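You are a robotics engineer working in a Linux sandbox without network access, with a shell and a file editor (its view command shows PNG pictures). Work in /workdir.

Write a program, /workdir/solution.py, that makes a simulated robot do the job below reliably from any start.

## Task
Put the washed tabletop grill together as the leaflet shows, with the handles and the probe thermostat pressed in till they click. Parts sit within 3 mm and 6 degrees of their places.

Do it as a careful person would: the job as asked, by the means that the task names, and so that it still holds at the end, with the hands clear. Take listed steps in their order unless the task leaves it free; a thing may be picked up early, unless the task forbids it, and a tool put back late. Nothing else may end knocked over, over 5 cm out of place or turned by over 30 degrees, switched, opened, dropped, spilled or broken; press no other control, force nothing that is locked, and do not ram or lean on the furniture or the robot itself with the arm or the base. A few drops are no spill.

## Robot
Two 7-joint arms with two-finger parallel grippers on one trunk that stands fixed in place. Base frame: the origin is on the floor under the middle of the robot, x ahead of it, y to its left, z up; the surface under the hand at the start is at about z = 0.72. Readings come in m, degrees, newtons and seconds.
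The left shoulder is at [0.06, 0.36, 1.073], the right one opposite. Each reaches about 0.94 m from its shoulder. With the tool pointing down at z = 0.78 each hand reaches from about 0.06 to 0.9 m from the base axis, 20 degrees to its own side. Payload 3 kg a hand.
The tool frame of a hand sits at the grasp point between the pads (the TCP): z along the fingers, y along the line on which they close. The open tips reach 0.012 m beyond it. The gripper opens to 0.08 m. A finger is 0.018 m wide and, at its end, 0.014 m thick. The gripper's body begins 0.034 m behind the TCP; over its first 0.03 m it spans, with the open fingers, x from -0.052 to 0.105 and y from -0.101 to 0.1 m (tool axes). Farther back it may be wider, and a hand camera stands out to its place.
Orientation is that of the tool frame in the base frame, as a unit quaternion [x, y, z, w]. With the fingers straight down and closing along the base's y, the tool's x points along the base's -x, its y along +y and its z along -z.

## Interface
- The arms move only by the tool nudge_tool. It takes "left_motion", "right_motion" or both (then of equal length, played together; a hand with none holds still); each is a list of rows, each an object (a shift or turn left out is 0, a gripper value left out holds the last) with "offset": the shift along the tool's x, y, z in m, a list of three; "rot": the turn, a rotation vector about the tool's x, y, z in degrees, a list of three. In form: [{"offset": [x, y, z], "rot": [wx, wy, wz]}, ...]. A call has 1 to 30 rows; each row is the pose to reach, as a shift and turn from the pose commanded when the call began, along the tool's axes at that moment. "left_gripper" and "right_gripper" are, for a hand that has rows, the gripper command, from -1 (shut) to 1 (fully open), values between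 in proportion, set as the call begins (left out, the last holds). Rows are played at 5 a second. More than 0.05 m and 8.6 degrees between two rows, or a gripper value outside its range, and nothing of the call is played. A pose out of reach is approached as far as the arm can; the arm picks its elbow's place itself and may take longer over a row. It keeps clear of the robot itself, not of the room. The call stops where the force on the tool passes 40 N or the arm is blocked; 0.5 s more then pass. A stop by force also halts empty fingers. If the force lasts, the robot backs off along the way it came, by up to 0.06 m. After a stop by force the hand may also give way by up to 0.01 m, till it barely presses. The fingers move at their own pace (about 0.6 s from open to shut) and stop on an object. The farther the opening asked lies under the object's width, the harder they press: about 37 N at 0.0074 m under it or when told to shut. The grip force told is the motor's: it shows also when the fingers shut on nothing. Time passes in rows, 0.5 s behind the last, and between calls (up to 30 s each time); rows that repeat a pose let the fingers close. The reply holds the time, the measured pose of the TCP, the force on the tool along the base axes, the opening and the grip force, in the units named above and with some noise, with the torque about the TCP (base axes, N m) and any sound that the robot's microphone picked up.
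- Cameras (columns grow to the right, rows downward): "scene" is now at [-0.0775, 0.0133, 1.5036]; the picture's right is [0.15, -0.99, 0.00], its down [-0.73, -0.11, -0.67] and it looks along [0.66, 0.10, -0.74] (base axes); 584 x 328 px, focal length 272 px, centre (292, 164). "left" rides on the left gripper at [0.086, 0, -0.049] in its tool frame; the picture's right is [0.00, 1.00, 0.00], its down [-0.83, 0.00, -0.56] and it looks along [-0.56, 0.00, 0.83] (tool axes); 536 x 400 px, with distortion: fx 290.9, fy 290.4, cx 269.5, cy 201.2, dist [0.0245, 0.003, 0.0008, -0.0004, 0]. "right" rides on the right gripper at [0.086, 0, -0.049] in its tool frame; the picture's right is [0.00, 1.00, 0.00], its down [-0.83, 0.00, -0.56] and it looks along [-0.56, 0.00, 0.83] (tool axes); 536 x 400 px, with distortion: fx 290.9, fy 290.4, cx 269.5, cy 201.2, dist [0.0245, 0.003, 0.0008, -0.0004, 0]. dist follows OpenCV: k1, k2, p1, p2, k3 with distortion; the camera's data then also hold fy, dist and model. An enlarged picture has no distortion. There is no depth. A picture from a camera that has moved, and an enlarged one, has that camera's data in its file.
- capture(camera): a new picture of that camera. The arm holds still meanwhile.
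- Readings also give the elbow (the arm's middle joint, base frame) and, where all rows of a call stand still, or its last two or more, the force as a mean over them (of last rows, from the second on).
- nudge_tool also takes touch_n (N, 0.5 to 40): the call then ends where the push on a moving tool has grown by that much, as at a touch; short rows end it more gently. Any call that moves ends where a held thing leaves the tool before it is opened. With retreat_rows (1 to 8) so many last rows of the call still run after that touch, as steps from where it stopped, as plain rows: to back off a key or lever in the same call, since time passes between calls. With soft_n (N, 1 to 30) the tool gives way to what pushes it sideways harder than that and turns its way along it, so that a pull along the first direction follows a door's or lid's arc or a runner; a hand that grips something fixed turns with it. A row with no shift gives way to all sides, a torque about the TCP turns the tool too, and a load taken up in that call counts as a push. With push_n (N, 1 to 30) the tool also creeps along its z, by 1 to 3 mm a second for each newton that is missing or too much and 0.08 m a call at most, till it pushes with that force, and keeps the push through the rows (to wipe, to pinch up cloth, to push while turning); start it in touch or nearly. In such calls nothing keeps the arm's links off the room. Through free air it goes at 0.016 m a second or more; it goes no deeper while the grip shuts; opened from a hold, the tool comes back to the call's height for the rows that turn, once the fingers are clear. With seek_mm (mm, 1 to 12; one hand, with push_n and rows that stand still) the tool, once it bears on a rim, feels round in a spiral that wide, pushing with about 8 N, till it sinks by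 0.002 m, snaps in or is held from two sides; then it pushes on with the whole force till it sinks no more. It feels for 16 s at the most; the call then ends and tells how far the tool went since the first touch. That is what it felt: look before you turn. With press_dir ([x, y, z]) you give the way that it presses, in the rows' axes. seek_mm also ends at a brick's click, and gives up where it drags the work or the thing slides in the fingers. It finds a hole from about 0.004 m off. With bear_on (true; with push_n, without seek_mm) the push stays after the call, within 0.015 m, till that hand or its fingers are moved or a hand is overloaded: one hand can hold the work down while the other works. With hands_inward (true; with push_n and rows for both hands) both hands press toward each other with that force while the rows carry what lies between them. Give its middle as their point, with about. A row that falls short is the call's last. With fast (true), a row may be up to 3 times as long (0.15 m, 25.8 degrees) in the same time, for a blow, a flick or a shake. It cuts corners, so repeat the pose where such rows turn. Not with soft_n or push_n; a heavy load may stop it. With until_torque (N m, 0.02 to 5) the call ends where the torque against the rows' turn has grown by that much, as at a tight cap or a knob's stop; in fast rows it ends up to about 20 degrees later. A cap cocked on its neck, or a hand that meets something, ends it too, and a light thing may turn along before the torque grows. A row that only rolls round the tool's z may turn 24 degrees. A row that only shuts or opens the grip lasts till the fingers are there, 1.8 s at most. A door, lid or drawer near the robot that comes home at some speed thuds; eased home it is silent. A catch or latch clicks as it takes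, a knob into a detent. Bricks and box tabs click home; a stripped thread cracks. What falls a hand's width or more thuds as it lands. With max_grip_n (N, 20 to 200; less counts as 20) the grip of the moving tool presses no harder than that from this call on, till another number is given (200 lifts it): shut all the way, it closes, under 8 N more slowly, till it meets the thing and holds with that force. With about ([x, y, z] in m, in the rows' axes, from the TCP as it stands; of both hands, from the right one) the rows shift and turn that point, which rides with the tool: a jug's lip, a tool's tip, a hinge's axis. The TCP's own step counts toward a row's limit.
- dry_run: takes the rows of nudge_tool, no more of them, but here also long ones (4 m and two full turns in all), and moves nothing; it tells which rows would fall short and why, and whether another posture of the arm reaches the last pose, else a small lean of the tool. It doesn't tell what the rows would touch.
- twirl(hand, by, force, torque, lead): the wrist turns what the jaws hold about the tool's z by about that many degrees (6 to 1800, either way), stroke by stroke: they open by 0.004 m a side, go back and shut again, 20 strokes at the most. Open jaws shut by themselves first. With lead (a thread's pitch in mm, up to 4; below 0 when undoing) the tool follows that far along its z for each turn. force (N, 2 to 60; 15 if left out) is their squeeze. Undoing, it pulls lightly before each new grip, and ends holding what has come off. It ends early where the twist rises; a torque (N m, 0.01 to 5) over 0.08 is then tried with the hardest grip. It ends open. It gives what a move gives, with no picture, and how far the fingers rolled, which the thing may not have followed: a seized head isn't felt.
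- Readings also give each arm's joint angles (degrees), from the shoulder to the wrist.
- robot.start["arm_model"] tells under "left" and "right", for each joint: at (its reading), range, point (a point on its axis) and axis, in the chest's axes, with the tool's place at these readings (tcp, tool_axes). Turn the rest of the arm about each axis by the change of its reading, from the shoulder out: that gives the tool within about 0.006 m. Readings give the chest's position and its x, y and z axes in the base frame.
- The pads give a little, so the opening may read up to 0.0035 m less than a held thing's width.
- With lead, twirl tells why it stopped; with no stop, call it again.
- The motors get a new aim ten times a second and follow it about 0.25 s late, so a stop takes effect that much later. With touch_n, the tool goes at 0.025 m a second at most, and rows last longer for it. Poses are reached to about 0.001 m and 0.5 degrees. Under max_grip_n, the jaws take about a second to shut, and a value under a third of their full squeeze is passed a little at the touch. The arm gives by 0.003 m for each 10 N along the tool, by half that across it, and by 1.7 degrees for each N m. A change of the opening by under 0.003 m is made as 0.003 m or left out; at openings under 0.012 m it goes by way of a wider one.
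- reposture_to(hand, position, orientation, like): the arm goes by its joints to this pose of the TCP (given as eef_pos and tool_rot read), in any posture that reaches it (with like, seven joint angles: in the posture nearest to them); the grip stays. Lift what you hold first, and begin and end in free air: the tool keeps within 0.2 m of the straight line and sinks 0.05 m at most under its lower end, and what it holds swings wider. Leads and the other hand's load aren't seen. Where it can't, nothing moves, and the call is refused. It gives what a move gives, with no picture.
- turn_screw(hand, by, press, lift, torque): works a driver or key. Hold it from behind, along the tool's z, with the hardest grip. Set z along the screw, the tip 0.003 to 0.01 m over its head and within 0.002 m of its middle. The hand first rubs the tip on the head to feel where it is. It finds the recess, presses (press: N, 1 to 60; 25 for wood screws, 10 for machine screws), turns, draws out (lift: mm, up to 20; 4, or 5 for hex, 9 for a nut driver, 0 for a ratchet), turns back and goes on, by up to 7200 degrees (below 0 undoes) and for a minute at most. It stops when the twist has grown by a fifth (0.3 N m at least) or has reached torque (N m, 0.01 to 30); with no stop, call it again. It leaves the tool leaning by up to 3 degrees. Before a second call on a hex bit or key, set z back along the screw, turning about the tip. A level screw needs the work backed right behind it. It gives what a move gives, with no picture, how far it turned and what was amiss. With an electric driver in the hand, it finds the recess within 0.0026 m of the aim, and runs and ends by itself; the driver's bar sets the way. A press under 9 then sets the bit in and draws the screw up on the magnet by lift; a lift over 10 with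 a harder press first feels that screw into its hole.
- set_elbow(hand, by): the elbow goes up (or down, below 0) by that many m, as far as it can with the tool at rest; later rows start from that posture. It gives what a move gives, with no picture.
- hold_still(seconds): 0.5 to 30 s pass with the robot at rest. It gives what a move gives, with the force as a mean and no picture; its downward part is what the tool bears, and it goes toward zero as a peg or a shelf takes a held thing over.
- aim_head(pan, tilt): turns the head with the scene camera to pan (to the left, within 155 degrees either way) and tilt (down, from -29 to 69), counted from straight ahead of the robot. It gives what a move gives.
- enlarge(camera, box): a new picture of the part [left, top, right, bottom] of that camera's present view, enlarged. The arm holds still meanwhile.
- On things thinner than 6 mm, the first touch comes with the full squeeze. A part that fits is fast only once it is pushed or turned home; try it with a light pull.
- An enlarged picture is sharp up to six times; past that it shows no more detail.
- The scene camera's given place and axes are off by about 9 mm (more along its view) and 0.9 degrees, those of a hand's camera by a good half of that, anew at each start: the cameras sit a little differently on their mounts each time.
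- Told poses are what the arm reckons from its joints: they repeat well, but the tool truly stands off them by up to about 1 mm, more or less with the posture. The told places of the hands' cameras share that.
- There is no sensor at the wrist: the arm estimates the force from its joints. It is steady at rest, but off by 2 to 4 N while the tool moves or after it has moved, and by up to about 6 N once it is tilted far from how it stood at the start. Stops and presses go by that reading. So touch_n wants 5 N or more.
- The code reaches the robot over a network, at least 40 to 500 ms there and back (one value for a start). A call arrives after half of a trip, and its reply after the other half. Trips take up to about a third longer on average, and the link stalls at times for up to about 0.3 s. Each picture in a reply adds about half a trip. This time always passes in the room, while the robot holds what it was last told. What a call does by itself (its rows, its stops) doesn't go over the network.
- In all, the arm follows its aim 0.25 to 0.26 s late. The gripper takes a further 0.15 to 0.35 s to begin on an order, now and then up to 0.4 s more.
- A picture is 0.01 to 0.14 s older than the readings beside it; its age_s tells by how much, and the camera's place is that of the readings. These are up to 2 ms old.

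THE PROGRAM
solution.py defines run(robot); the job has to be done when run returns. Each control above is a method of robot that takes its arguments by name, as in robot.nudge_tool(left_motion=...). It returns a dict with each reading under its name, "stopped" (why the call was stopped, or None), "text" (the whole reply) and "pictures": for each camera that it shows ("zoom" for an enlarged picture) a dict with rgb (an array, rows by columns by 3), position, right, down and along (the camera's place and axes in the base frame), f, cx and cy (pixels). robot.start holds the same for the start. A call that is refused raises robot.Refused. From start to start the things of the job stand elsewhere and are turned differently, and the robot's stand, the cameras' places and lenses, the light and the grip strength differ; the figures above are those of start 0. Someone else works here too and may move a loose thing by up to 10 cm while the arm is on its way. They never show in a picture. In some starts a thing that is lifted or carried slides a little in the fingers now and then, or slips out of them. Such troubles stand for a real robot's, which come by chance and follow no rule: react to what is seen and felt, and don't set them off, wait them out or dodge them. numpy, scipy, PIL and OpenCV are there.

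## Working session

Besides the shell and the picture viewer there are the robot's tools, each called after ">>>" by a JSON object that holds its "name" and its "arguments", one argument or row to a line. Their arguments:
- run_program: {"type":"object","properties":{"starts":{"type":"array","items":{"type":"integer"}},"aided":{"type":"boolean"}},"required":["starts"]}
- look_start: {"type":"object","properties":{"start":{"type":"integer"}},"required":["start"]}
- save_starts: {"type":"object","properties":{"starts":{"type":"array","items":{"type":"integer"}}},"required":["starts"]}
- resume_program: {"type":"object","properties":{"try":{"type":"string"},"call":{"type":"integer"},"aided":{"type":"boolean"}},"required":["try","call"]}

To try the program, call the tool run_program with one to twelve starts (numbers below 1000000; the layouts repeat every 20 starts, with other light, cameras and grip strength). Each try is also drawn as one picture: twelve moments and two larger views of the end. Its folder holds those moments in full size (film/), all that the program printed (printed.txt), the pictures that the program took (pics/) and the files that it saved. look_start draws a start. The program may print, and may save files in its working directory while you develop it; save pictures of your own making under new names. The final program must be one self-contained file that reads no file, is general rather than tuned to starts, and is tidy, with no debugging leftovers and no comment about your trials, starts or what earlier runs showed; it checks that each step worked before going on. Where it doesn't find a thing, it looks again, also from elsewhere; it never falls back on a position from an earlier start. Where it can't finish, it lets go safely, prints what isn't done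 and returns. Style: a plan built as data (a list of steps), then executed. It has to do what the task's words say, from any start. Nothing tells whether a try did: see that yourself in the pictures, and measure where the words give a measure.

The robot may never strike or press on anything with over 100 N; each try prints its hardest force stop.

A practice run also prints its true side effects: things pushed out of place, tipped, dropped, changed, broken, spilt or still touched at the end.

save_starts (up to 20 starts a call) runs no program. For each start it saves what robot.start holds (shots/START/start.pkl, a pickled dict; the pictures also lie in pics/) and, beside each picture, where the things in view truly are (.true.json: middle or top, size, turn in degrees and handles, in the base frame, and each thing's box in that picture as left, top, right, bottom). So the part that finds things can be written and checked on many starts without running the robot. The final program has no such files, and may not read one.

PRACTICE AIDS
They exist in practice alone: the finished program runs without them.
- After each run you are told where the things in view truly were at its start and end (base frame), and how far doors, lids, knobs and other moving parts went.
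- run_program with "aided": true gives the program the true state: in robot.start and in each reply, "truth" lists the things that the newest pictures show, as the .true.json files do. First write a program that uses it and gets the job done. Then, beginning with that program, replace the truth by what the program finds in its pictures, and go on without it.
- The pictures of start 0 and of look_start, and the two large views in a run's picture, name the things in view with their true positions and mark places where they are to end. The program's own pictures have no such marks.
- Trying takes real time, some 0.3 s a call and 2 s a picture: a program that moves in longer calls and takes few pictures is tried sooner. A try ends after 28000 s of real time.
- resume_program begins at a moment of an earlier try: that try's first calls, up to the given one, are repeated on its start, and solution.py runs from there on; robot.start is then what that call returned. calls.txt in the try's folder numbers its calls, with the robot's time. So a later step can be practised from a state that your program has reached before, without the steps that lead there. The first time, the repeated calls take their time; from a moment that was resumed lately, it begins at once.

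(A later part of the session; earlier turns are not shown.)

>>> {"name": "run_program", "arguments": {
  "starts": [187,188,189,190,191,193,194,195,196,197,198,199],
  "aided": false
}}

```text
start 187: the program ran to its end; ended at 970 s after 374 calls; force stops 0; side effects: none; picture: runs/034_start187/film.png
truly, at the start (base frame, m): grill housing middle [0.565, 0.165, 0.751], turned -90.0 degrees; cooking plate middle [0.493, 0.541, 0.739], turned -92.0 degrees; heat reflector middle [0.66, 0.564, 0.735], turned -93.0 degrees; insulator middle [0.569, -0.038, 0.739], turned 21.0 degrees; insulator middle [0.538, -0.18, 0.739], turned 22.0 degrees; insulator middle [0.55, -0.136, 0.739], turned -90.0 degrees; insulator middle [0.533, -0.041, 0.739], turned 37.0 degrees; heating element middle [0.686, -0.136, 0.737], turned -90.0 degrees; grease chute middle [0.432, 0.006, 0.733], turned 68.0 degrees; grease cup middle [0.454, -0.175, 0.739], turned -90.0 degrees; bun warmer middle [0.565, -0.282, 0.736], turned 0.0 degrees; long splash guard middle [0.764, 0.161, 0.759], turned -93.0 degrees; sloped splash guard middle [0.739, 0.163, 0.759], turned -93.0 degrees; sloped splash guard middle [0.714, 0.164, 0.759], turned -93.0 degrees; carrying handle middle [0.605, -0.082, 0.751], turned 0.0 degrees; carrying handle middle [0.605, -0.192, 0.751], turned 0.0 degrees
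truly, at the end (base frame, m): grill housing middle [0.565, 0.165, 0.751], turned -90.0 degrees; cooking plate middle [0.566, 0.163, 0.79], turned -90.0 degrees; heat reflector middle [0.565, 0.165, 0.767], turned -90.0 degrees; insulator middle [0.51, 0.261, 0.773], turned 81.0 degrees; insulator middle [0.51, 0.07, 0.773], turned -148.0 degrees; heating element middle [0.567, 0.164, 0.771], turned -90.0 degrees; grease chute middle [0.475, 0.164, 0.771], turned 90.0 degrees; grease cup middle [0.454, -0.175, 0.739], turned -90.0 degrees; bun warmer middle [0.565, -0.282, 0.736], turned 0.0 degrees; long splash guard middle [0.763, 0.161, 0.759], turned -93.0 degrees; sloped splash guard middle [0.736, 0.162, 0.758], turned -93.0 degrees; sloped splash guard middle [0.713, 0.164, 0.759], turned -93.0 degrees; carrying handle middle [0.565, 0.318, 0.782], turned 90.0 degrees; carrying handle middle [0.565, 0.012, 0.782], turned 90.0 degrees; probe thermostat middle [0.457, -0.07, 0.743], turned -90.0 degrees; plate drying board middle [0.576, 0.538, 0.723], turned -92.0 degrees
Stopped, since the sloped splash guard cannot be brought to its place by either hand. Not done: sloped splash guard, sloped splash guard, long splash guard, bun warmer, probe thermostat, grease cup.

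start 188: the program ran to its end; ended at 1077 s after 590 calls; force stops 0; side effects: none; picture: runs/034_start188/film.png
truly, at the start (base frame, m): grill housing middle [0.565, 0.265, 0.751], turned -90.0 degrees; cooking plate middle [0.488, 0.607, 0.739], turned -86.0 degrees; heat reflector middle [0.701, 0.61, 0.735], turned 93.0 degrees; insulator middle [0.504, 0.089, 0.728], turned 178.0 degrees; insulator middle [0.535, 0.012, 0.739], turned 86.0 degrees; insulator middle [0.55, -0.036, 0.739], turned -90.0 degrees; insulator middle [0.55, -0.079, 0.739], turned -90.0 degrees; heating element middle [0.694, -0.046, 0.737], turned 103.0 degrees; grease chute middle [0.55, -0.128, 0.739], turned -90.0 degrees; grease cup middle [0.454, -0.075, 0.739], turned -90.0 degrees; bun warmer middle [0.565, -0.182, 0.736], turned 0.0 degrees; long splash guard middle [0.755, 0.305, 0.759], turned -84.0 degrees; sloped splash guard middle [0.73, 0.302, 0.759], turned -84.0 degrees; sloped splash guard middle [0.705, 0.3, 0.759], turned -84.0 degrees; carrying handle middle [0.605, 0.018, 0.751], turned 0.0 degrees; carrying handle middle [0.605, -0.092, 0.751], turned 0.0 degrees
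truly, at the end (base frame, m): grill housing middle [0.565, 0.265, 0.751], turned -90.0 degrees; cooking plate middle [0.565, 0.265, 0.79], turned -90.0 degrees; heat reflector middle [0.566, 0.265, 0.767], turned -90.0 degrees; insulator middle [0.51, 0.17, 0.773], turned 52.0 degrees; heating element middle [0.566, 0.264, 0.771], turned -89.0 degrees; grease chute middle [0.475, 0.266, 0.771], turned -90.0 degrees; grease cup middle [0.492, 0.266, 0.743], turned -90.0 degrees; bun warmer middle [0.609, 0.265, 0.826], turned -90.0 degrees; long splash guard middle [0.656, 0.265, 0.799], turned -90.0 degrees; sloped splash guard middle [0.57, 0.393, 0.799], turned 0.0 degrees; sloped splash guard middle [0.57, 0.138, 0.799], turned 0.0 degrees; carrying handle middle [0.565, 0.418, 0.782], turned 90.0 degrees; carrying handle middle [0.565, 0.112, 0.782], turned -90.0 degrees; probe thermostat middle [0.448, 0.177, 0.748], turned -90.0 degrees; plate drying board middle [0.571, 0.613, 0.723], turned -86.0 degrees

start 189: the program ran to its end; ended at 1149 s after 732 calls; force stops 0; side effects: none; picture: runs/034_start189/film.png
truly, at the start (base frame, m): grill housing middle [0.565, 0.215, 0.751], turned -90.0 degrees; cooking plate middle [0.481, 0.562, 0.739], turned -98.0 degrees; heat reflector middle [0.659, 0.538, 0.735], turned -98.0 degrees; insulator middle [0.55, 0.0, 0.739], turned -90.0 degrees; insulator middle [0.55, -0.043, 0.739], turned -90.0 degrees; insulator middle [0.531, -0.092, 0.739], turned 52.0 degrees; insulator middle [0.55, -0.129, 0.739], turned -90.0 degrees; heating element middle [0.686, -0.086, 0.737], turned -90.0 degrees; grease chute middle [0.55, -0.178, 0.739], turned -90.0 degrees; grease cup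 middle [0.454, -0.125, 0.739], turned -90.0 degrees; bun warmer middle [0.565, -0.232, 0.736], turned 0.0 degrees; long splash guard middle [0.758, 0.18, 0.759], turned -97.0 degrees; sloped splash guard middle [0.733, 0.183, 0.759], turned -97.0 degrees; sloped splash guard middle [0.708, 0.186, 0.759], turned -97.0 degrees; carrying handle middle [0.605, -0.032, 0.751], turned 0.0 degrees; carrying handle middle [0.605, -0.142, 0.751], turned 0.0 degrees
truly, at the end (base frame, m): grill housing middle [0.565, 0.215, 0.751], turned -90.0 degrees; cooking plate middle [0.567, 0.214, 0.79], turned -90.0 degrees; heat reflector middle [0.566, 0.215, 0.767], turned -90.0 degrees; insulator middle [0.511, 0.12, 0.773], turned 70.0 degrees; insulator middle [0.511, 0.309, 0.773], turned 94.0 degrees; insulator middle [0.62, 0.119, 0.773], turned -101.0 degrees; heating element middle [0.565, 0.213, 0.771], turned -89.0 degrees; grease chute middle [0.476, 0.215, 0.771], turned -90.0 degrees; grease cup middle [0.492, 0.213, 0.743], turned -90.0 degrees; bun warmer middle [0.608, 0.214, 0.826], turned -90.0 degrees; long splash guard middle [0.656, 0.215, 0.799], turned -90.0 degrees; sloped splash guard middle [0.571, 0.342, 0.799], turned 0.0 degrees; sloped splash guard middle [0.572, 0.087, 0.799], turned 0.0 degrees; carrying handle middle [0.565, 0.368, 0.782], turned 90.0 degrees; carrying handle middle [0.566, 0.062, 0.782], turned 91.0 degrees; probe thermostat middle [0.449, 0.126, 0.748], turned -90.0 degrees

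start 190: the program ran to its end; ended at 944 s after 496 calls; force stops 0; side effects: none; picture: runs/034_start190/film.png
truly, at the start (base frame, m): grill housing middle [0.665, 0.165, 0.751], turned -90.0 degrees; cooking plate middle [0.595, 0.54, 0.739], turned -90.0 degrees; heat reflector middle [0.774, 0.539, 0.735], turned -90.0 degrees; insulator middle [0.65, -0.05, 0.739], turned -90.0 degrees; insulator middle [0.65, -0.093, 0.739], turned -90.0 degrees; insulator middle [0.665, -0.136, 0.739], turned -14.0 degrees; insulator middle [0.65, -0.179, 0.739], turned -90.0 degrees; heating element middle [0.832, -0.197, 0.734], turned -175.0 degrees; grease chute middle [0.65, -0.228, 0.739], turned -90.0 degrees; grease cup middle [0.533, -0.177, 0.739], turned 132.0 degrees; bun warmer middle [0.698, -0.337, 0.733], turned 156.0 degrees; long splash guard middle [0.861, 0.119, 0.759], turned -90.0 degrees; sloped splash guard middle [0.836, 0.119, 0.759], turned -90.0 degrees; sloped splash guard middle [0.811, 0.119, 0.759], turned -90.0 degrees; carrying handle middle [0.705, -0.082, 0.751], turned 0.0 degrees; carrying handle middle [0.705, -0.192, 0.751], turned 0.0 degrees
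truly, at the end (base frame, m): grill housing middle [0.665, 0.165, 0.751], turned -90.0 degrees; cooking plate middle [0.665, 0.165, 0.79], turned -90.0 degrees; heat reflector middle [0.666, 0.164, 0.767], turned -90.0 degrees; insulator middle [0.719, 0.07, 0.773], turned -85.0 degrees; insulator middle [0.72, 0.26, 0.773], turned -161.0 degrees; insulator middle [0.61, 0.259, 0.773], turned 157.0 degrees; insulator middle [0.61, 0.07, 0.773], turned 160.0 degrees; heating element middle [0.667, 0.164, 0.771], turned -91.0 degrees; grease chute middle [0.576, 0.166, 0.771], turned -90.0 degrees; grease cup middle [0.592, 0.166, 0.743], turned -90.0 degrees; bun warmer middle [0.708, 0.165, 0.826], turned -90.0 degrees; long splash guard middle [0.756, 0.164, 0.799], turned -90.0 degrees; sloped splash guard middle [0.67, 0.292, 0.799], turned 0.0 degrees; sloped splash guard middle [0.671, 0.037, 0.799], turned 0.0 degrees; carrying handle middle [0.665, 0.318, 0.782], turned 90.0 degrees; carrying handle middle [0.665, 0.012, 0.782], turned -90.0 degrees

start 191: the program ran to its end; ended at 1277 s after 556 calls; force stops 0; side effects: none; picture: runs/034_start191/film.png
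truly, at the start (base frame, m): grill housing middle [0.665, 0.115, 0.751], turned -90.0 degrees; cooking plate middle [0.593, 0.535, 0.739], turned -111.0 degrees; heat reflector middle [0.786, 0.436, 0.735], turned -95.0 degrees; insulator middle [0.697, -0.113, 0.739], turned 45.0 degrees; insulator middle [0.746, -0.074, 0.733], turned 20.0 degrees; insulator middle [0.679, -0.195, 0.739], turned -89.0 degrees; insulator middle [0.68, -0.238, 0.739], turned -89.0 degrees; heating element middle [0.815, -0.193, 0.737], turned -89.0 degrees; grease chute middle [0.68, -0.287, 0.739], turned -89.0 degrees; grease cup middle [0.584, -0.235, 0.739], turned -89.0 degrees; bun warmer middle [0.696, -0.341, 0.736], turned 1.0 degrees; long splash guard middle [0.861, 0.061, 0.759], turned -96.0 degrees; sloped splash guard middle [0.836, 0.064, 0.759], turned -96.0 degrees; sloped splash guard middle [0.811, 0.066, 0.759], turned -96.0 degrees; carrying handle middle [0.734, -0.14, 0.751], turned 1.0 degrees; carrying handle middle [0.735, -0.25, 0.751], turned 1.0 degrees
truly, at the end (base frame, m): grill housing middle [0.665, 0.115, 0.751], turned -90.0 degrees; cooking plate middle [0.667, 0.114, 0.79], turned -90.0 degrees; heat reflector middle [0.667, 0.114, 0.767], turned -90.0 degrees; insulator middle [0.61, 0.21, 0.773], turned 82.0 degrees; insulator middle [0.611, 0.019, 0.773], turned -67.0 degrees; heating element middle [0.666, 0.114, 0.771], turned -90.0 degrees; grease chute middle [0.576, 0.115, 0.771], turned -93.0 degrees; grease cup middle [0.592, 0.114, 0.743], turned -90.0 degrees; bun warmer middle [0.708, 0.115, 0.826], turned -89.0 degrees; long splash guard middle [0.755, 0.115, 0.799], turned -90.0 degrees; sloped splash guard middle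 [0.671, 0.242, 0.799], turned 0.0 degrees; sloped splash guard middle [0.671, -0.013, 0.799], turned 0.0 degrees; carrying handle middle [0.666, -0.038, 0.782], turned 90.0 degrees; carrying handle middle [0.665, 0.268, 0.782], turned -90.0 degrees; probe thermostat middle [0.549, 0.026, 0.748], turned -90.0 degrees; plate drying board middle [0.69, 0.445, 0.723], turned -95.0 degrees

start 193: the program ran to its end; ended at 994 s after 519 calls; force stops 0; side effects: none; picture: runs/034_start193/film.png
truly, at the start (base frame, m): grill housing middle [0.515, 0.215, 0.751], turned -90.0 degrees; cooking plate middle [0.39, 0.621, 0.738], turned 84.0 degrees; heat reflector middle [0.626, 0.54, 0.735], turned -79.0 degrees; insulator middle [0.457, -0.206, 0.739], turned -45.0 degrees; insulator middle [0.515, -0.014, 0.739], turned -145.0 degrees; insulator middle [0.415, -0.196, 0.739], turned 72.0 degrees; insulator middle [0.606, -0.197, 0.739], turned 167.0 degrees; heating element middle [0.636, -0.086, 0.737], turned -90.0 degrees; grease chute middle [0.527, -0.223, 0.739], turned -58.0 degrees; grease cup middle [0.404, -0.125, 0.739], turned -90.0 degrees; bun warmer middle [0.492, -0.323, 0.73], turned -166.0 degrees; long splash guard middle [0.71, 0.233, 0.759], turned -89.0 degrees; sloped splash guard middle [0.685, 0.232, 0.759], turned -89.0 degrees; sloped splash guard middle [0.66, 0.232, 0.759], turned -89.0 degrees; carrying handle middle [0.555, -0.032, 0.751], turned 0.0 degrees; carrying handle middle [0.555, -0.142, 0.751], turned 0.0 degrees
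truly, at the end (base frame, m): grill housing middle [0.515, 0.215, 0.751], turned -90.0 degrees; cooking plate middle [0.516, 0.215, 0.79], turned -90.0 degrees; heat reflector middle [0.516, 0.216, 0.767], turned -90.0 degrees; heating element middle [0.515, 0.213, 0.771], turned -89.0 degrees; grease chute middle [0.426, 0.215, 0.771], turned -90.0 degrees; grease cup middle [0.442, 0.215, 0.743], turned -90.0 degrees; bun warmer middle [0.557, 0.214, 0.826], turned -90.0 degrees; long splash guard middle [0.606, 0.215, 0.799], turned -90.0 degrees; sloped splash guard middle [0.52, 0.342, 0.799], turned 0.0 degrees; sloped splash guard middle [0.52, 0.087, 0.799], turned 0.0 degrees; carrying handle middle [0.515, 0.062, 0.782], turned 91.0 degrees; carrying handle middle [0.515, 0.368, 0.782], turned 91.0 degrees; probe thermostat middle [0.398, 0.126, 0.748], turned -90.0 degrees; plate drying board middle [0.508, 0.54, 0.723], turned -92.0 degrees

start 194: the program ran to its end; ended at 904 s after 498 calls; force stops 0; side effects: none; picture: runs/034_start194/film.png
truly, at the start (base frame, m): grill housing middle [0.665, 0.115, 0.751], turned -90.0 degrees; cooking plate middle [0.618, 0.492, 0.739], turned -90.0 degrees; heat reflector middle [0.797, 0.492, 0.735], turned -90.0 degrees; insulator middle [0.591, -0.071, 0.733], turned -86.0 degrees; insulator middle [0.65, -0.143, 0.739], turned -90.0 degrees; insulator middle [0.609, -0.308, 0.739], turned -169.0 degrees; insulator middle [0.724, -0.313, 0.739], turned -69.0 degrees; heating element middle [0.786, -0.186, 0.737], turned -90.0 degrees; grease chute middle [0.54, -0.307, 0.739], turned -136.0 degrees; grease cup middle [0.554, -0.225, 0.739], turned -90.0 degrees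; bun warmer middle [0.671, -0.379, 0.733], turned -176.0 degrees; long splash guard middle [0.863, 0.122, 0.759], turned -90.0 degrees; sloped splash guard middle [0.838, 0.122, 0.759], turned -90.0 degrees; sloped splash guard middle [0.813, 0.122, 0.759], turned -90.0 degrees; carrying handle middle [0.705, -0.132, 0.751], turned 0.0 degrees; carrying handle middle [0.705, -0.242, 0.751], turned 0.0 degrees
truly, at the end (base frame, m): grill housing middle [0.665, 0.115, 0.751], turned -90.0 degrees; cooking plate middle [0.664, 0.114, 0.79], turned -90.0 degrees; heat reflector middle [0.664, 0.114, 0.767], turned -90.0 degrees; insulator middle [0.72, 0.21, 0.773], turned 52.0 degrees; heating element middle [0.666, 0.114, 0.771], turned -90.0 degrees; grease chute middle [0.576, 0.114, 0.771], turned -92.0 degrees; grease cup middle [0.592, 0.114, 0.743], turned -90.0 degrees; bun warmer middle [0.709, 0.116, 0.826], turned 90.0 degrees; long splash guard middle [0.755, 0.114, 0.799], turned -90.0 degrees; sloped splash guard middle [0.67, 0.242, 0.799], turned 0.0 degrees; sloped splash guard middle [0.672, -0.013, 0.799], turned 0.0 degrees; carrying handle middle [0.665, 0.268, 0.782], turned -90.0 degrees; carrying handle middle [0.665, -0.038, 0.782], turned -90.0 degrees; probe thermostat middle [0.548, 0.027, 0.748], turned -90.0 degrees; plate drying board middle [0.701, 0.492, 0.723], turned -90.0 degrees

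start 195: the program ran to its end; ended at 1169 s after 634 calls; force stops 0; side effects: none; picture: runs/034_start195/film.png
truly, at the start (base frame, m): grill housing middle [0.665, 0.265, 0.751], turned -90.0 degrees; cooking plate middle [0.611, 0.642, 0.739], turned -95.0 degrees; heat reflector middle [0.789, 0.628, 0.735], turned -95.0 degrees; insulator middle [0.627, 0.051, 0.739], turned 140.0 degrees; insulator middle [0.636, -0.038, 0.739], turned 98.0 degrees; insulator middle [0.67, -0.039, 0.739], turned -100.0 degrees; insulator middle [0.657, -0.079, 0.739], turned -86.0 degrees; heating element middle [0.84, -0.138, 0.734], turned 94.0 degrees; grease chute middle [0.66, -0.128, 0.739], turned -86.0 degrees; grease cup middle [0.561, -0.082, 0.739], turned -86.0 degrees; bun warmer middle [0.653, -0.243, 0.733], turned -151.0 degrees; long splash guard middle [0.853, 0.307, 0.759], turned -88.0 degrees; sloped splash guard middle [0.828, 0.306, 0.759], turned -88.0 degrees; sloped splash guard middle [0.803, 0.305, 0.759], turned -88.0 degrees; carrying handle middle [0.705, 0.022, 0.751], turned 4.0 degrees; carrying handle middle [0.713, -0.088, 0.751], turned 4.0 degrees
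truly, at the end (base frame, m): grill housing middle [0.665, 0.265, 0.751], turned -90.0 degrees; cooking plate middle [0.664, 0.264, 0.79], turned -90.0 degrees; heat reflector middle [0.664, 0.265, 0.767], turned -90.0 degrees; insulator middle [0.719, 0.36, 0.773], turned 24.0 degrees; insulator middle [0.719, 0.17, 0.773], turned 7.0 degrees; insulator middle [0.61, 0.361, 0.773], turned -22.0 degrees; insulator middle [0.611, 0.169, 0.773], turned 113.0 degrees; heating element middle [0.665, 0.265, 0.771], turned -90.0 degrees; grease chute middle [0.577, 0.265, 0.771], turned -89.0 degrees; grease cup middle [0.592, 0.266, 0.743], turned -90.0 degrees; bun warmer middle [0.707, 0.264, 0.826], turned 90.0 degrees; long splash guard middle [0.756, 0.265, 0.799], turned -90.0 degrees; sloped splash guard middle [0.669, 0.392, 0.799], turned 0.0 degrees; sloped splash guard middle [0.669, 0.134, 0.799], turned 0.0 degrees; carrying handle middle [0.665, 0.418, 0.782], turned 90.0 degrees; carrying handle middle [0.665, 0.112, 0.782], turned 90.0 degrees

start 196: the program ran to its end; ended at 764 s after 361 calls; force stops 0; side effects: none; picture: runs/034_start196/film.png
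truly, at the start (base frame, m): grill housing middle [0.665, 0.165, 0.751], turned -90.0 degrees; cooking plate middle [0.582, 0.527, 0.739], turned -83.0 degrees; heat reflector middle [0.76, 0.55, 0.735], turned -83.0 degrees; insulator middle [0.669, -0.025, 0.733], turned -168.0 degrees; insulator middle [0.637, -0.108, 0.739], turned 44.0 degrees; insulator middle [0.648, -0.143, 0.739], turned -91.0 degrees; insulator middle [0.647, -0.186, 0.739], turned -91.0 degrees; heating element middle [0.784, -0.144, 0.737], turned -91.0 degrees; grease chute middle [0.647, -0.235, 0.739], turned -91.0 degrees; grease cup middle [0.538, -0.181, 0.739], turned 54.0 degrees; bun warmer middle [0.594, -0.317, 0.733], turned -179.0 degrees; long splash guard middle [0.861, 0.158, 0.759], turned -88.0 degrees; sloped splash guard middle [0.836, 0.158, 0.759], turned -88.0 degrees; sloped splash guard middle [0.811, 0.157, 0.759], turned -88.0 degrees; carrying handle middle [0.704, -0.09, 0.751], turned -1.0 degrees; carrying handle middle [0.702, -0.2, 0.751], turned -1.0 degrees
truly, at the end (base frame, m): grill housing middle [0.665, 0.165, 0.751], turned -90.0 degrees; cooking plate middle [0.665, 0.165, 0.79], turned -90.0 degrees; heat reflector middle [0.666, 0.166, 0.767], turned -90.0 degrees; insulator middle [0.72, 0.26, 0.773], turned 5.0 degrees; insulator middle [0.72, 0.07, 0.773], turned 159.0 degrees; insulator middle [0.611, 0.26, 0.773], turned 137.0 degrees; heating element middle [0.665, 0.164, 0.771], turned -90.0 degrees; grease cup middle [0.538, -0.181, 0.739], turned 54.0 degrees; bun warmer middle [0.594, -0.317, 0.733], turned -179.0 degrees; long splash guard middle [0.868, 0.158, 0.758], turned -88.0 degrees; sloped splash guard middle [0.67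, 0.292, 0.799], turned 0.0 degrees; sloped splash guard middle [0.828, 0.138, 0.739], turned -96.0 degrees; carrying handle middle [0.665, 0.318, 0.782], turned -90.0 degrees; carrying handle middle [0.665, 0.012, 0.782], turned -90.0 degrees; probe thermostat middle [0.556, -0.076, 0.743], turned -91.0 degrees; plate drying board middle [0.664, 0.538, 0.723], turned -83.0 degrees
Stopped, since no sloped splash guard is to be found. Not done: sloped splash guard, long splash guard, bun warmer, probe thermostat, grease cup.

start 197: the program ran to its end; ended at 860 s after 491 calls; force stops 0; side effects: none; picture: runs/034_start197/film.png
truly, at the start (base frame, m): grill housing middle [0.515, 0.215, 0.751], turned -90.0 degrees; cooking plate middle [0.417, 0.545, 0.739], turned -84.0 degrees; heat reflector middle [0.595, 0.564, 0.735], turned -84.0 degrees; insulator middle [0.498, -0.028, 0.739], turned 67.0 degrees; insulator middle [0.417, 0.025, 0.733], turned -120.0 degrees; insulator middle [0.506, -0.099, 0.739], turned -90.0 degrees; insulator middle [0.506, -0.142, 0.739], turned -90.0 degrees; heating element middle [0.684, -0.146, 0.737], turned -100.0 degrees; grease chute middle [0.506, -0.191, 0.739], turned -90.0 degrees; grease cup middle [0.407, -0.15, 0.739], turned -173.0 degrees; bun warmer middle [0.463, -0.298, 0.73], turned -21.0 degrees; long splash guard middle [0.714, 0.167, 0.759], turned -94.0 degrees; sloped splash guard middle [0.689, 0.169, 0.759], turned -94.0 degrees; sloped splash guard middle [0.664, 0.17, 0.759], turned -94.0 degrees; carrying handle middle [0.56, -0.044, 0.751], turned 0.0 degrees; carrying handle middle [0.561, -0.154, 0.751], turned 0.0 degrees
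truly, at the end (base frame, m): grill housing middle [0.515, 0.215, 0.751], turned -90.0 degrees; cooking plate middle [0.516, 0.216, 0.79], turned -90.0 degrees; heat reflector middle [0.515, 0.215, 0.767], turned -90.0 degrees; insulator middle [0.46, 0.31, 0.773], turned -20.0 degrees; heating element middle [0.515, 0.214, 0.771], turned -90.0 degrees; grease chute middle [0.426, 0.215, 0.771], turned -90.0 degrees; grease cup middle [0.442, 0.215, 0.743], turned -90.0 degrees; bun warmer middle [0.558, 0.216, 0.826], turned -90.0 degrees; long splash guard middle [0.605, 0.216, 0.799], turned -90.0 degrees; sloped splash guard middle [0.52, 0.342, 0.799], turned 0.0 degrees; sloped splash guard middle [0.52, 0.087, 0.799], turned 0.0 degrees; carrying handle middle [0.515, 0.368, 0.782], turned -90.0 degrees; carrying handle middle [0.515, 0.062, 0.782], turned -90.0 degrees; probe thermostat middle [0.398, 0.127, 0.748], turned -90.0 degrees; plate drying board middle [0.5, 0.554, 0.723], turned -84.0 degrees

start 198: the program ran to its end; ended at 1069 s after 491 calls; force stops 0; side effects: none; picture: runs/034_start198/film.png
truly, at the start (base frame, m): grill housing middle [0.565, 0.065, 0.751], turned -90.0 degrees; cooking plate middle [0.511, 0.422, 0.739], turned -86.0 degrees; heat reflector middle [0.689, 0.434, 0.735], turned -86.0 degrees; insulator middle [0.435, -0.108, 0.733], turned -154.0 degrees; insulator middle [0.55, -0.193, 0.739], turned -90.0 degrees; insulator middle [0.55, -0.236, 0.739], turned -90.0 degrees; insulator middle [0.557, -0.177, 0.739], turned 101.0 degrees; heating element middle [0.703, -0.248, 0.737], turned -98.0 degrees; grease chute middle [0.55, -0.328, 0.739], turned -90.0 degrees; grease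 cup middle [0.455, -0.275, 0.739], turned -90.0 degrees; bun warmer middle [0.565, -0.382, 0.736], turned 0.0 degrees; long splash guard middle [0.747, 0.023, 0.759], turned -93.0 degrees; sloped splash guard middle [0.722, 0.024, 0.759], turned -93.0 degrees; sloped splash guard middle [0.697, 0.025, 0.759], turned -93.0 degrees; carrying handle middle [0.605, -0.182, 0.751], turned 0.0 degrees; carrying handle middle [0.605, -0.292, 0.751], turned 0.0 degrees
truly, at the end (base frame, m): grill housing middle [0.565, 0.065, 0.751], turned -90.0 degrees; cooking plate middle [0.565, 0.065, 0.79], turned -90.0 degrees; heat reflector middle [0.567, 0.065, 0.767], turned -90.0 degrees; insulator middle [0.62, 0.159, 0.773], turned -104.0 degrees; insulator middle [0.51, -0.031, 0.773], turned 110.0 degrees; insulator middle [0.62, -0.03, 0.773], turned -109.0 degrees; insulator middle [0.511, 0.16, 0.773], turned 112.0 degrees; heating element middle [0.565, 0.064, 0.771], turned -90.0 degrees; grease chute middle [0.475, 0.065, 0.771], turned -90.0 degrees; grease cup middle [0.492, 0.064, 0.743], turned -90.0 degrees; bun warmer middle [0.608, 0.064, 0.826], turned 90.0 degrees; long splash guard middle [0.656, 0.065, 0.799], turned -90.0 degrees; sloped splash guard middle [0.57, 0.192, 0.799], turned 0.0 degrees; sloped splash guard middle [0.569, -0.063, 0.799], turned 0.0 degrees; carrying handle middle [0.565, 0.218, 0.782], turned 90.0 degrees; carrying handle middle [0.566, -0.088, 0.782], turned -90.0 degrees

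start 199: the program ran to its end; ended at 971 s after 531 calls; force stops 0; side effects: none; picture: runs/034_start199/film.png
truly, at the start (base frame, m): grill housing middle [0.665, 0.065, 0.751], turned -90.0 degrees; cooking plate middle [0.581, 0.407, 0.739], turned -83.0 degrees; heat reflector middle [0.758, 0.43, 0.735], turned -83.0 degrees; insulator middle [0.661, -0.151, 0.739], turned -85.0 degrees; insulator middle [0.664, -0.194, 0.739], turned -85.0 degrees; insulator middle [0.604, -0.362, 0.739], turned -36.0 degrees; insulator middle [0.671, -0.28, 0.739], turned -85.0 degrees; heating element middle [0.803, -0.225, 0.737], turned -85.0 degrees; grease chute middle [0.676, -0.328, 0.739], turned -85.0 degrees; grease cup middle [0.575, -0.269, 0.739], turned 13.0 degrees; bun warmer middle [0.739, -0.417, 0.73], turned -170.0 degrees; long splash guard middle [0.866, 0.082, 0.759], turned -89.0 degrees; sloped splash guard middle [0.841, 0.082, 0.759], turned -89.0 degrees; sloped splash guard middle [0.816, 0.081, 0.759], turned -89.0 degrees; carrying handle middle [0.718, -0.178, 0.751], turned 5.0 degrees; carrying handle middle [0.727, -0.288, 0.751], turned 5.0 degrees
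truly, at the end (base frame, m): grill housing middle [0.666, 0.064, 0.751], turned -89.0 degrees; cooking plate middle [0.666, 0.065, 0.79], turned -89.0 degrees; heat reflector middle [0.667, 0.065, 0.767], turned -89.0 degrees; insulator middle [0.61, 0.159, 0.773], turned 115.0 degrees; insulator middle [0.72, 0.159, 0.773], turned 2.0 degrees; insulator middle [0.612, -0.031, 0.773], turned 165.0 degrees; insulator middle [0.722, -0.03, 0.773], turned 2.0 degrees; heating element middle [0.668, 0.064, 0.771], turned -90.0 degrees; grease chute middle [0.578, 0.064, 0.771], turned -90.0 degrees; grease cup middle [0.593, 0.064, 0.743], turned -89.0 degrees; bun warmer middle [0.709, 0.065, 0.826], turned -90.0 degrees; long splash guard middle [0.756, 0.066, 0.799], turned -89.0 degrees; sloped splash guard middle [0.669, 0.192, 0.799], turned 1.0 degrees; sloped splash guard middle [0.673, -0.063, 0.799], turned 1.0 degrees; carrying handle middle [0.668, -0.089, 0.782], turned -89.0 degrees; carrying handle middle [0.665, 0.217, 0.782], turned -89.0 degrees
```

```bash
cd /workdir; ls runs/034_start187 runs/034_start196; ls runs/034_start187/pics | wc -l; tail -75 runs/034_start187/calls.txt | cut -c1-200
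```

```text
runs/034_start187:
calls.txt
film
film.png
pics
printed.txt
solution.py

runs/034_start196:
calls.txt
film
film.png
pics
printed.txt
solution.py
284
300 630.8 s nudge_tool
301 632.7 s nudge_tool
302 632.9 s enlarge
303 633.4 s enlarge
304 644.2 s nudge_tool
305 646.1 s nudge_tool
306 649.7 s nudge_tool
307 650.0 s enlarge
308 650.4 s enlarge
309 652.1 s nudge_tool
310 654.4 s nudge_tool
311 657.1 s nudge_tool
312 658.9 s nudge_tool
313 660.8 s nudge_tool
314 662.7 s nudge_tool
315 666.3 s nudge_tool
316 666.5 s enlarge
317 669.9 s nudge_tool
318 670.1 s enlarge
319 673.4 s nudge_tool
320 673.7 s enlarge
321 676.0 s nudge_tool
322 676.2 s enlarge
323 679.7 s nudge_tool
324 679.9 s enlarge
325 712.3 s nudge_tool
326 712.6 s enlarge
327 715.9 s nudge_tool
328 716.1 s enlarge
329 718.4 s nudge_tool
330 718.6 s enlarge
331 722.2 s nudge_tool
332 722.4 s enlarge
333 754.8 s nudge_tool
334 755.0 s enlarge
335 758.3 s nudge_tool
336 758.5 s enlarge
337 760.8 s nudge_tool
338 761.0 s enlarge
339 764.6 s nudge_tool
340 764.9 s enlarge
341 797.3 s nudge_tool
342 797.7 s enlarge
343 800.9 s nudge_tool
344 801.2 s enlarge
345 803.5 s nudge_tool
346 803.7 s enlarge
347 807.2 s nudge_tool
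348 807.5 s enlarge
349 839.9 s nudge_tool
350 840.1 s enlarge
351 843.4 s nudge_tool
352 843.8 s enlarge
353 846.1 s nudge_tool
354 846.3 s enlarge
355 849.8 s nudge_tool
356 850.0 s enlarge
357 882.4 s nudge_tool
358 882.7 s enlarge
359 885.9 s nudge_tool
360 886.2 s enlarge
361 888.4 s nudge_tool
362 888.6 s enlarge
363 892.1 s nudge_tool
364 892.4 s enlarge
365 924.8 s nudge_tool
366 925.0 s enlarge
367 928.5 s nudge_tool
368 928.7 s enlarge
369 930.9 s nudge_tool
370 931.2 s enlarge
371 934.7 s nudge_tool
372 934.9 s enlarge
373 968.4 s nudge_tool
374 969.5 s set_elbow
```

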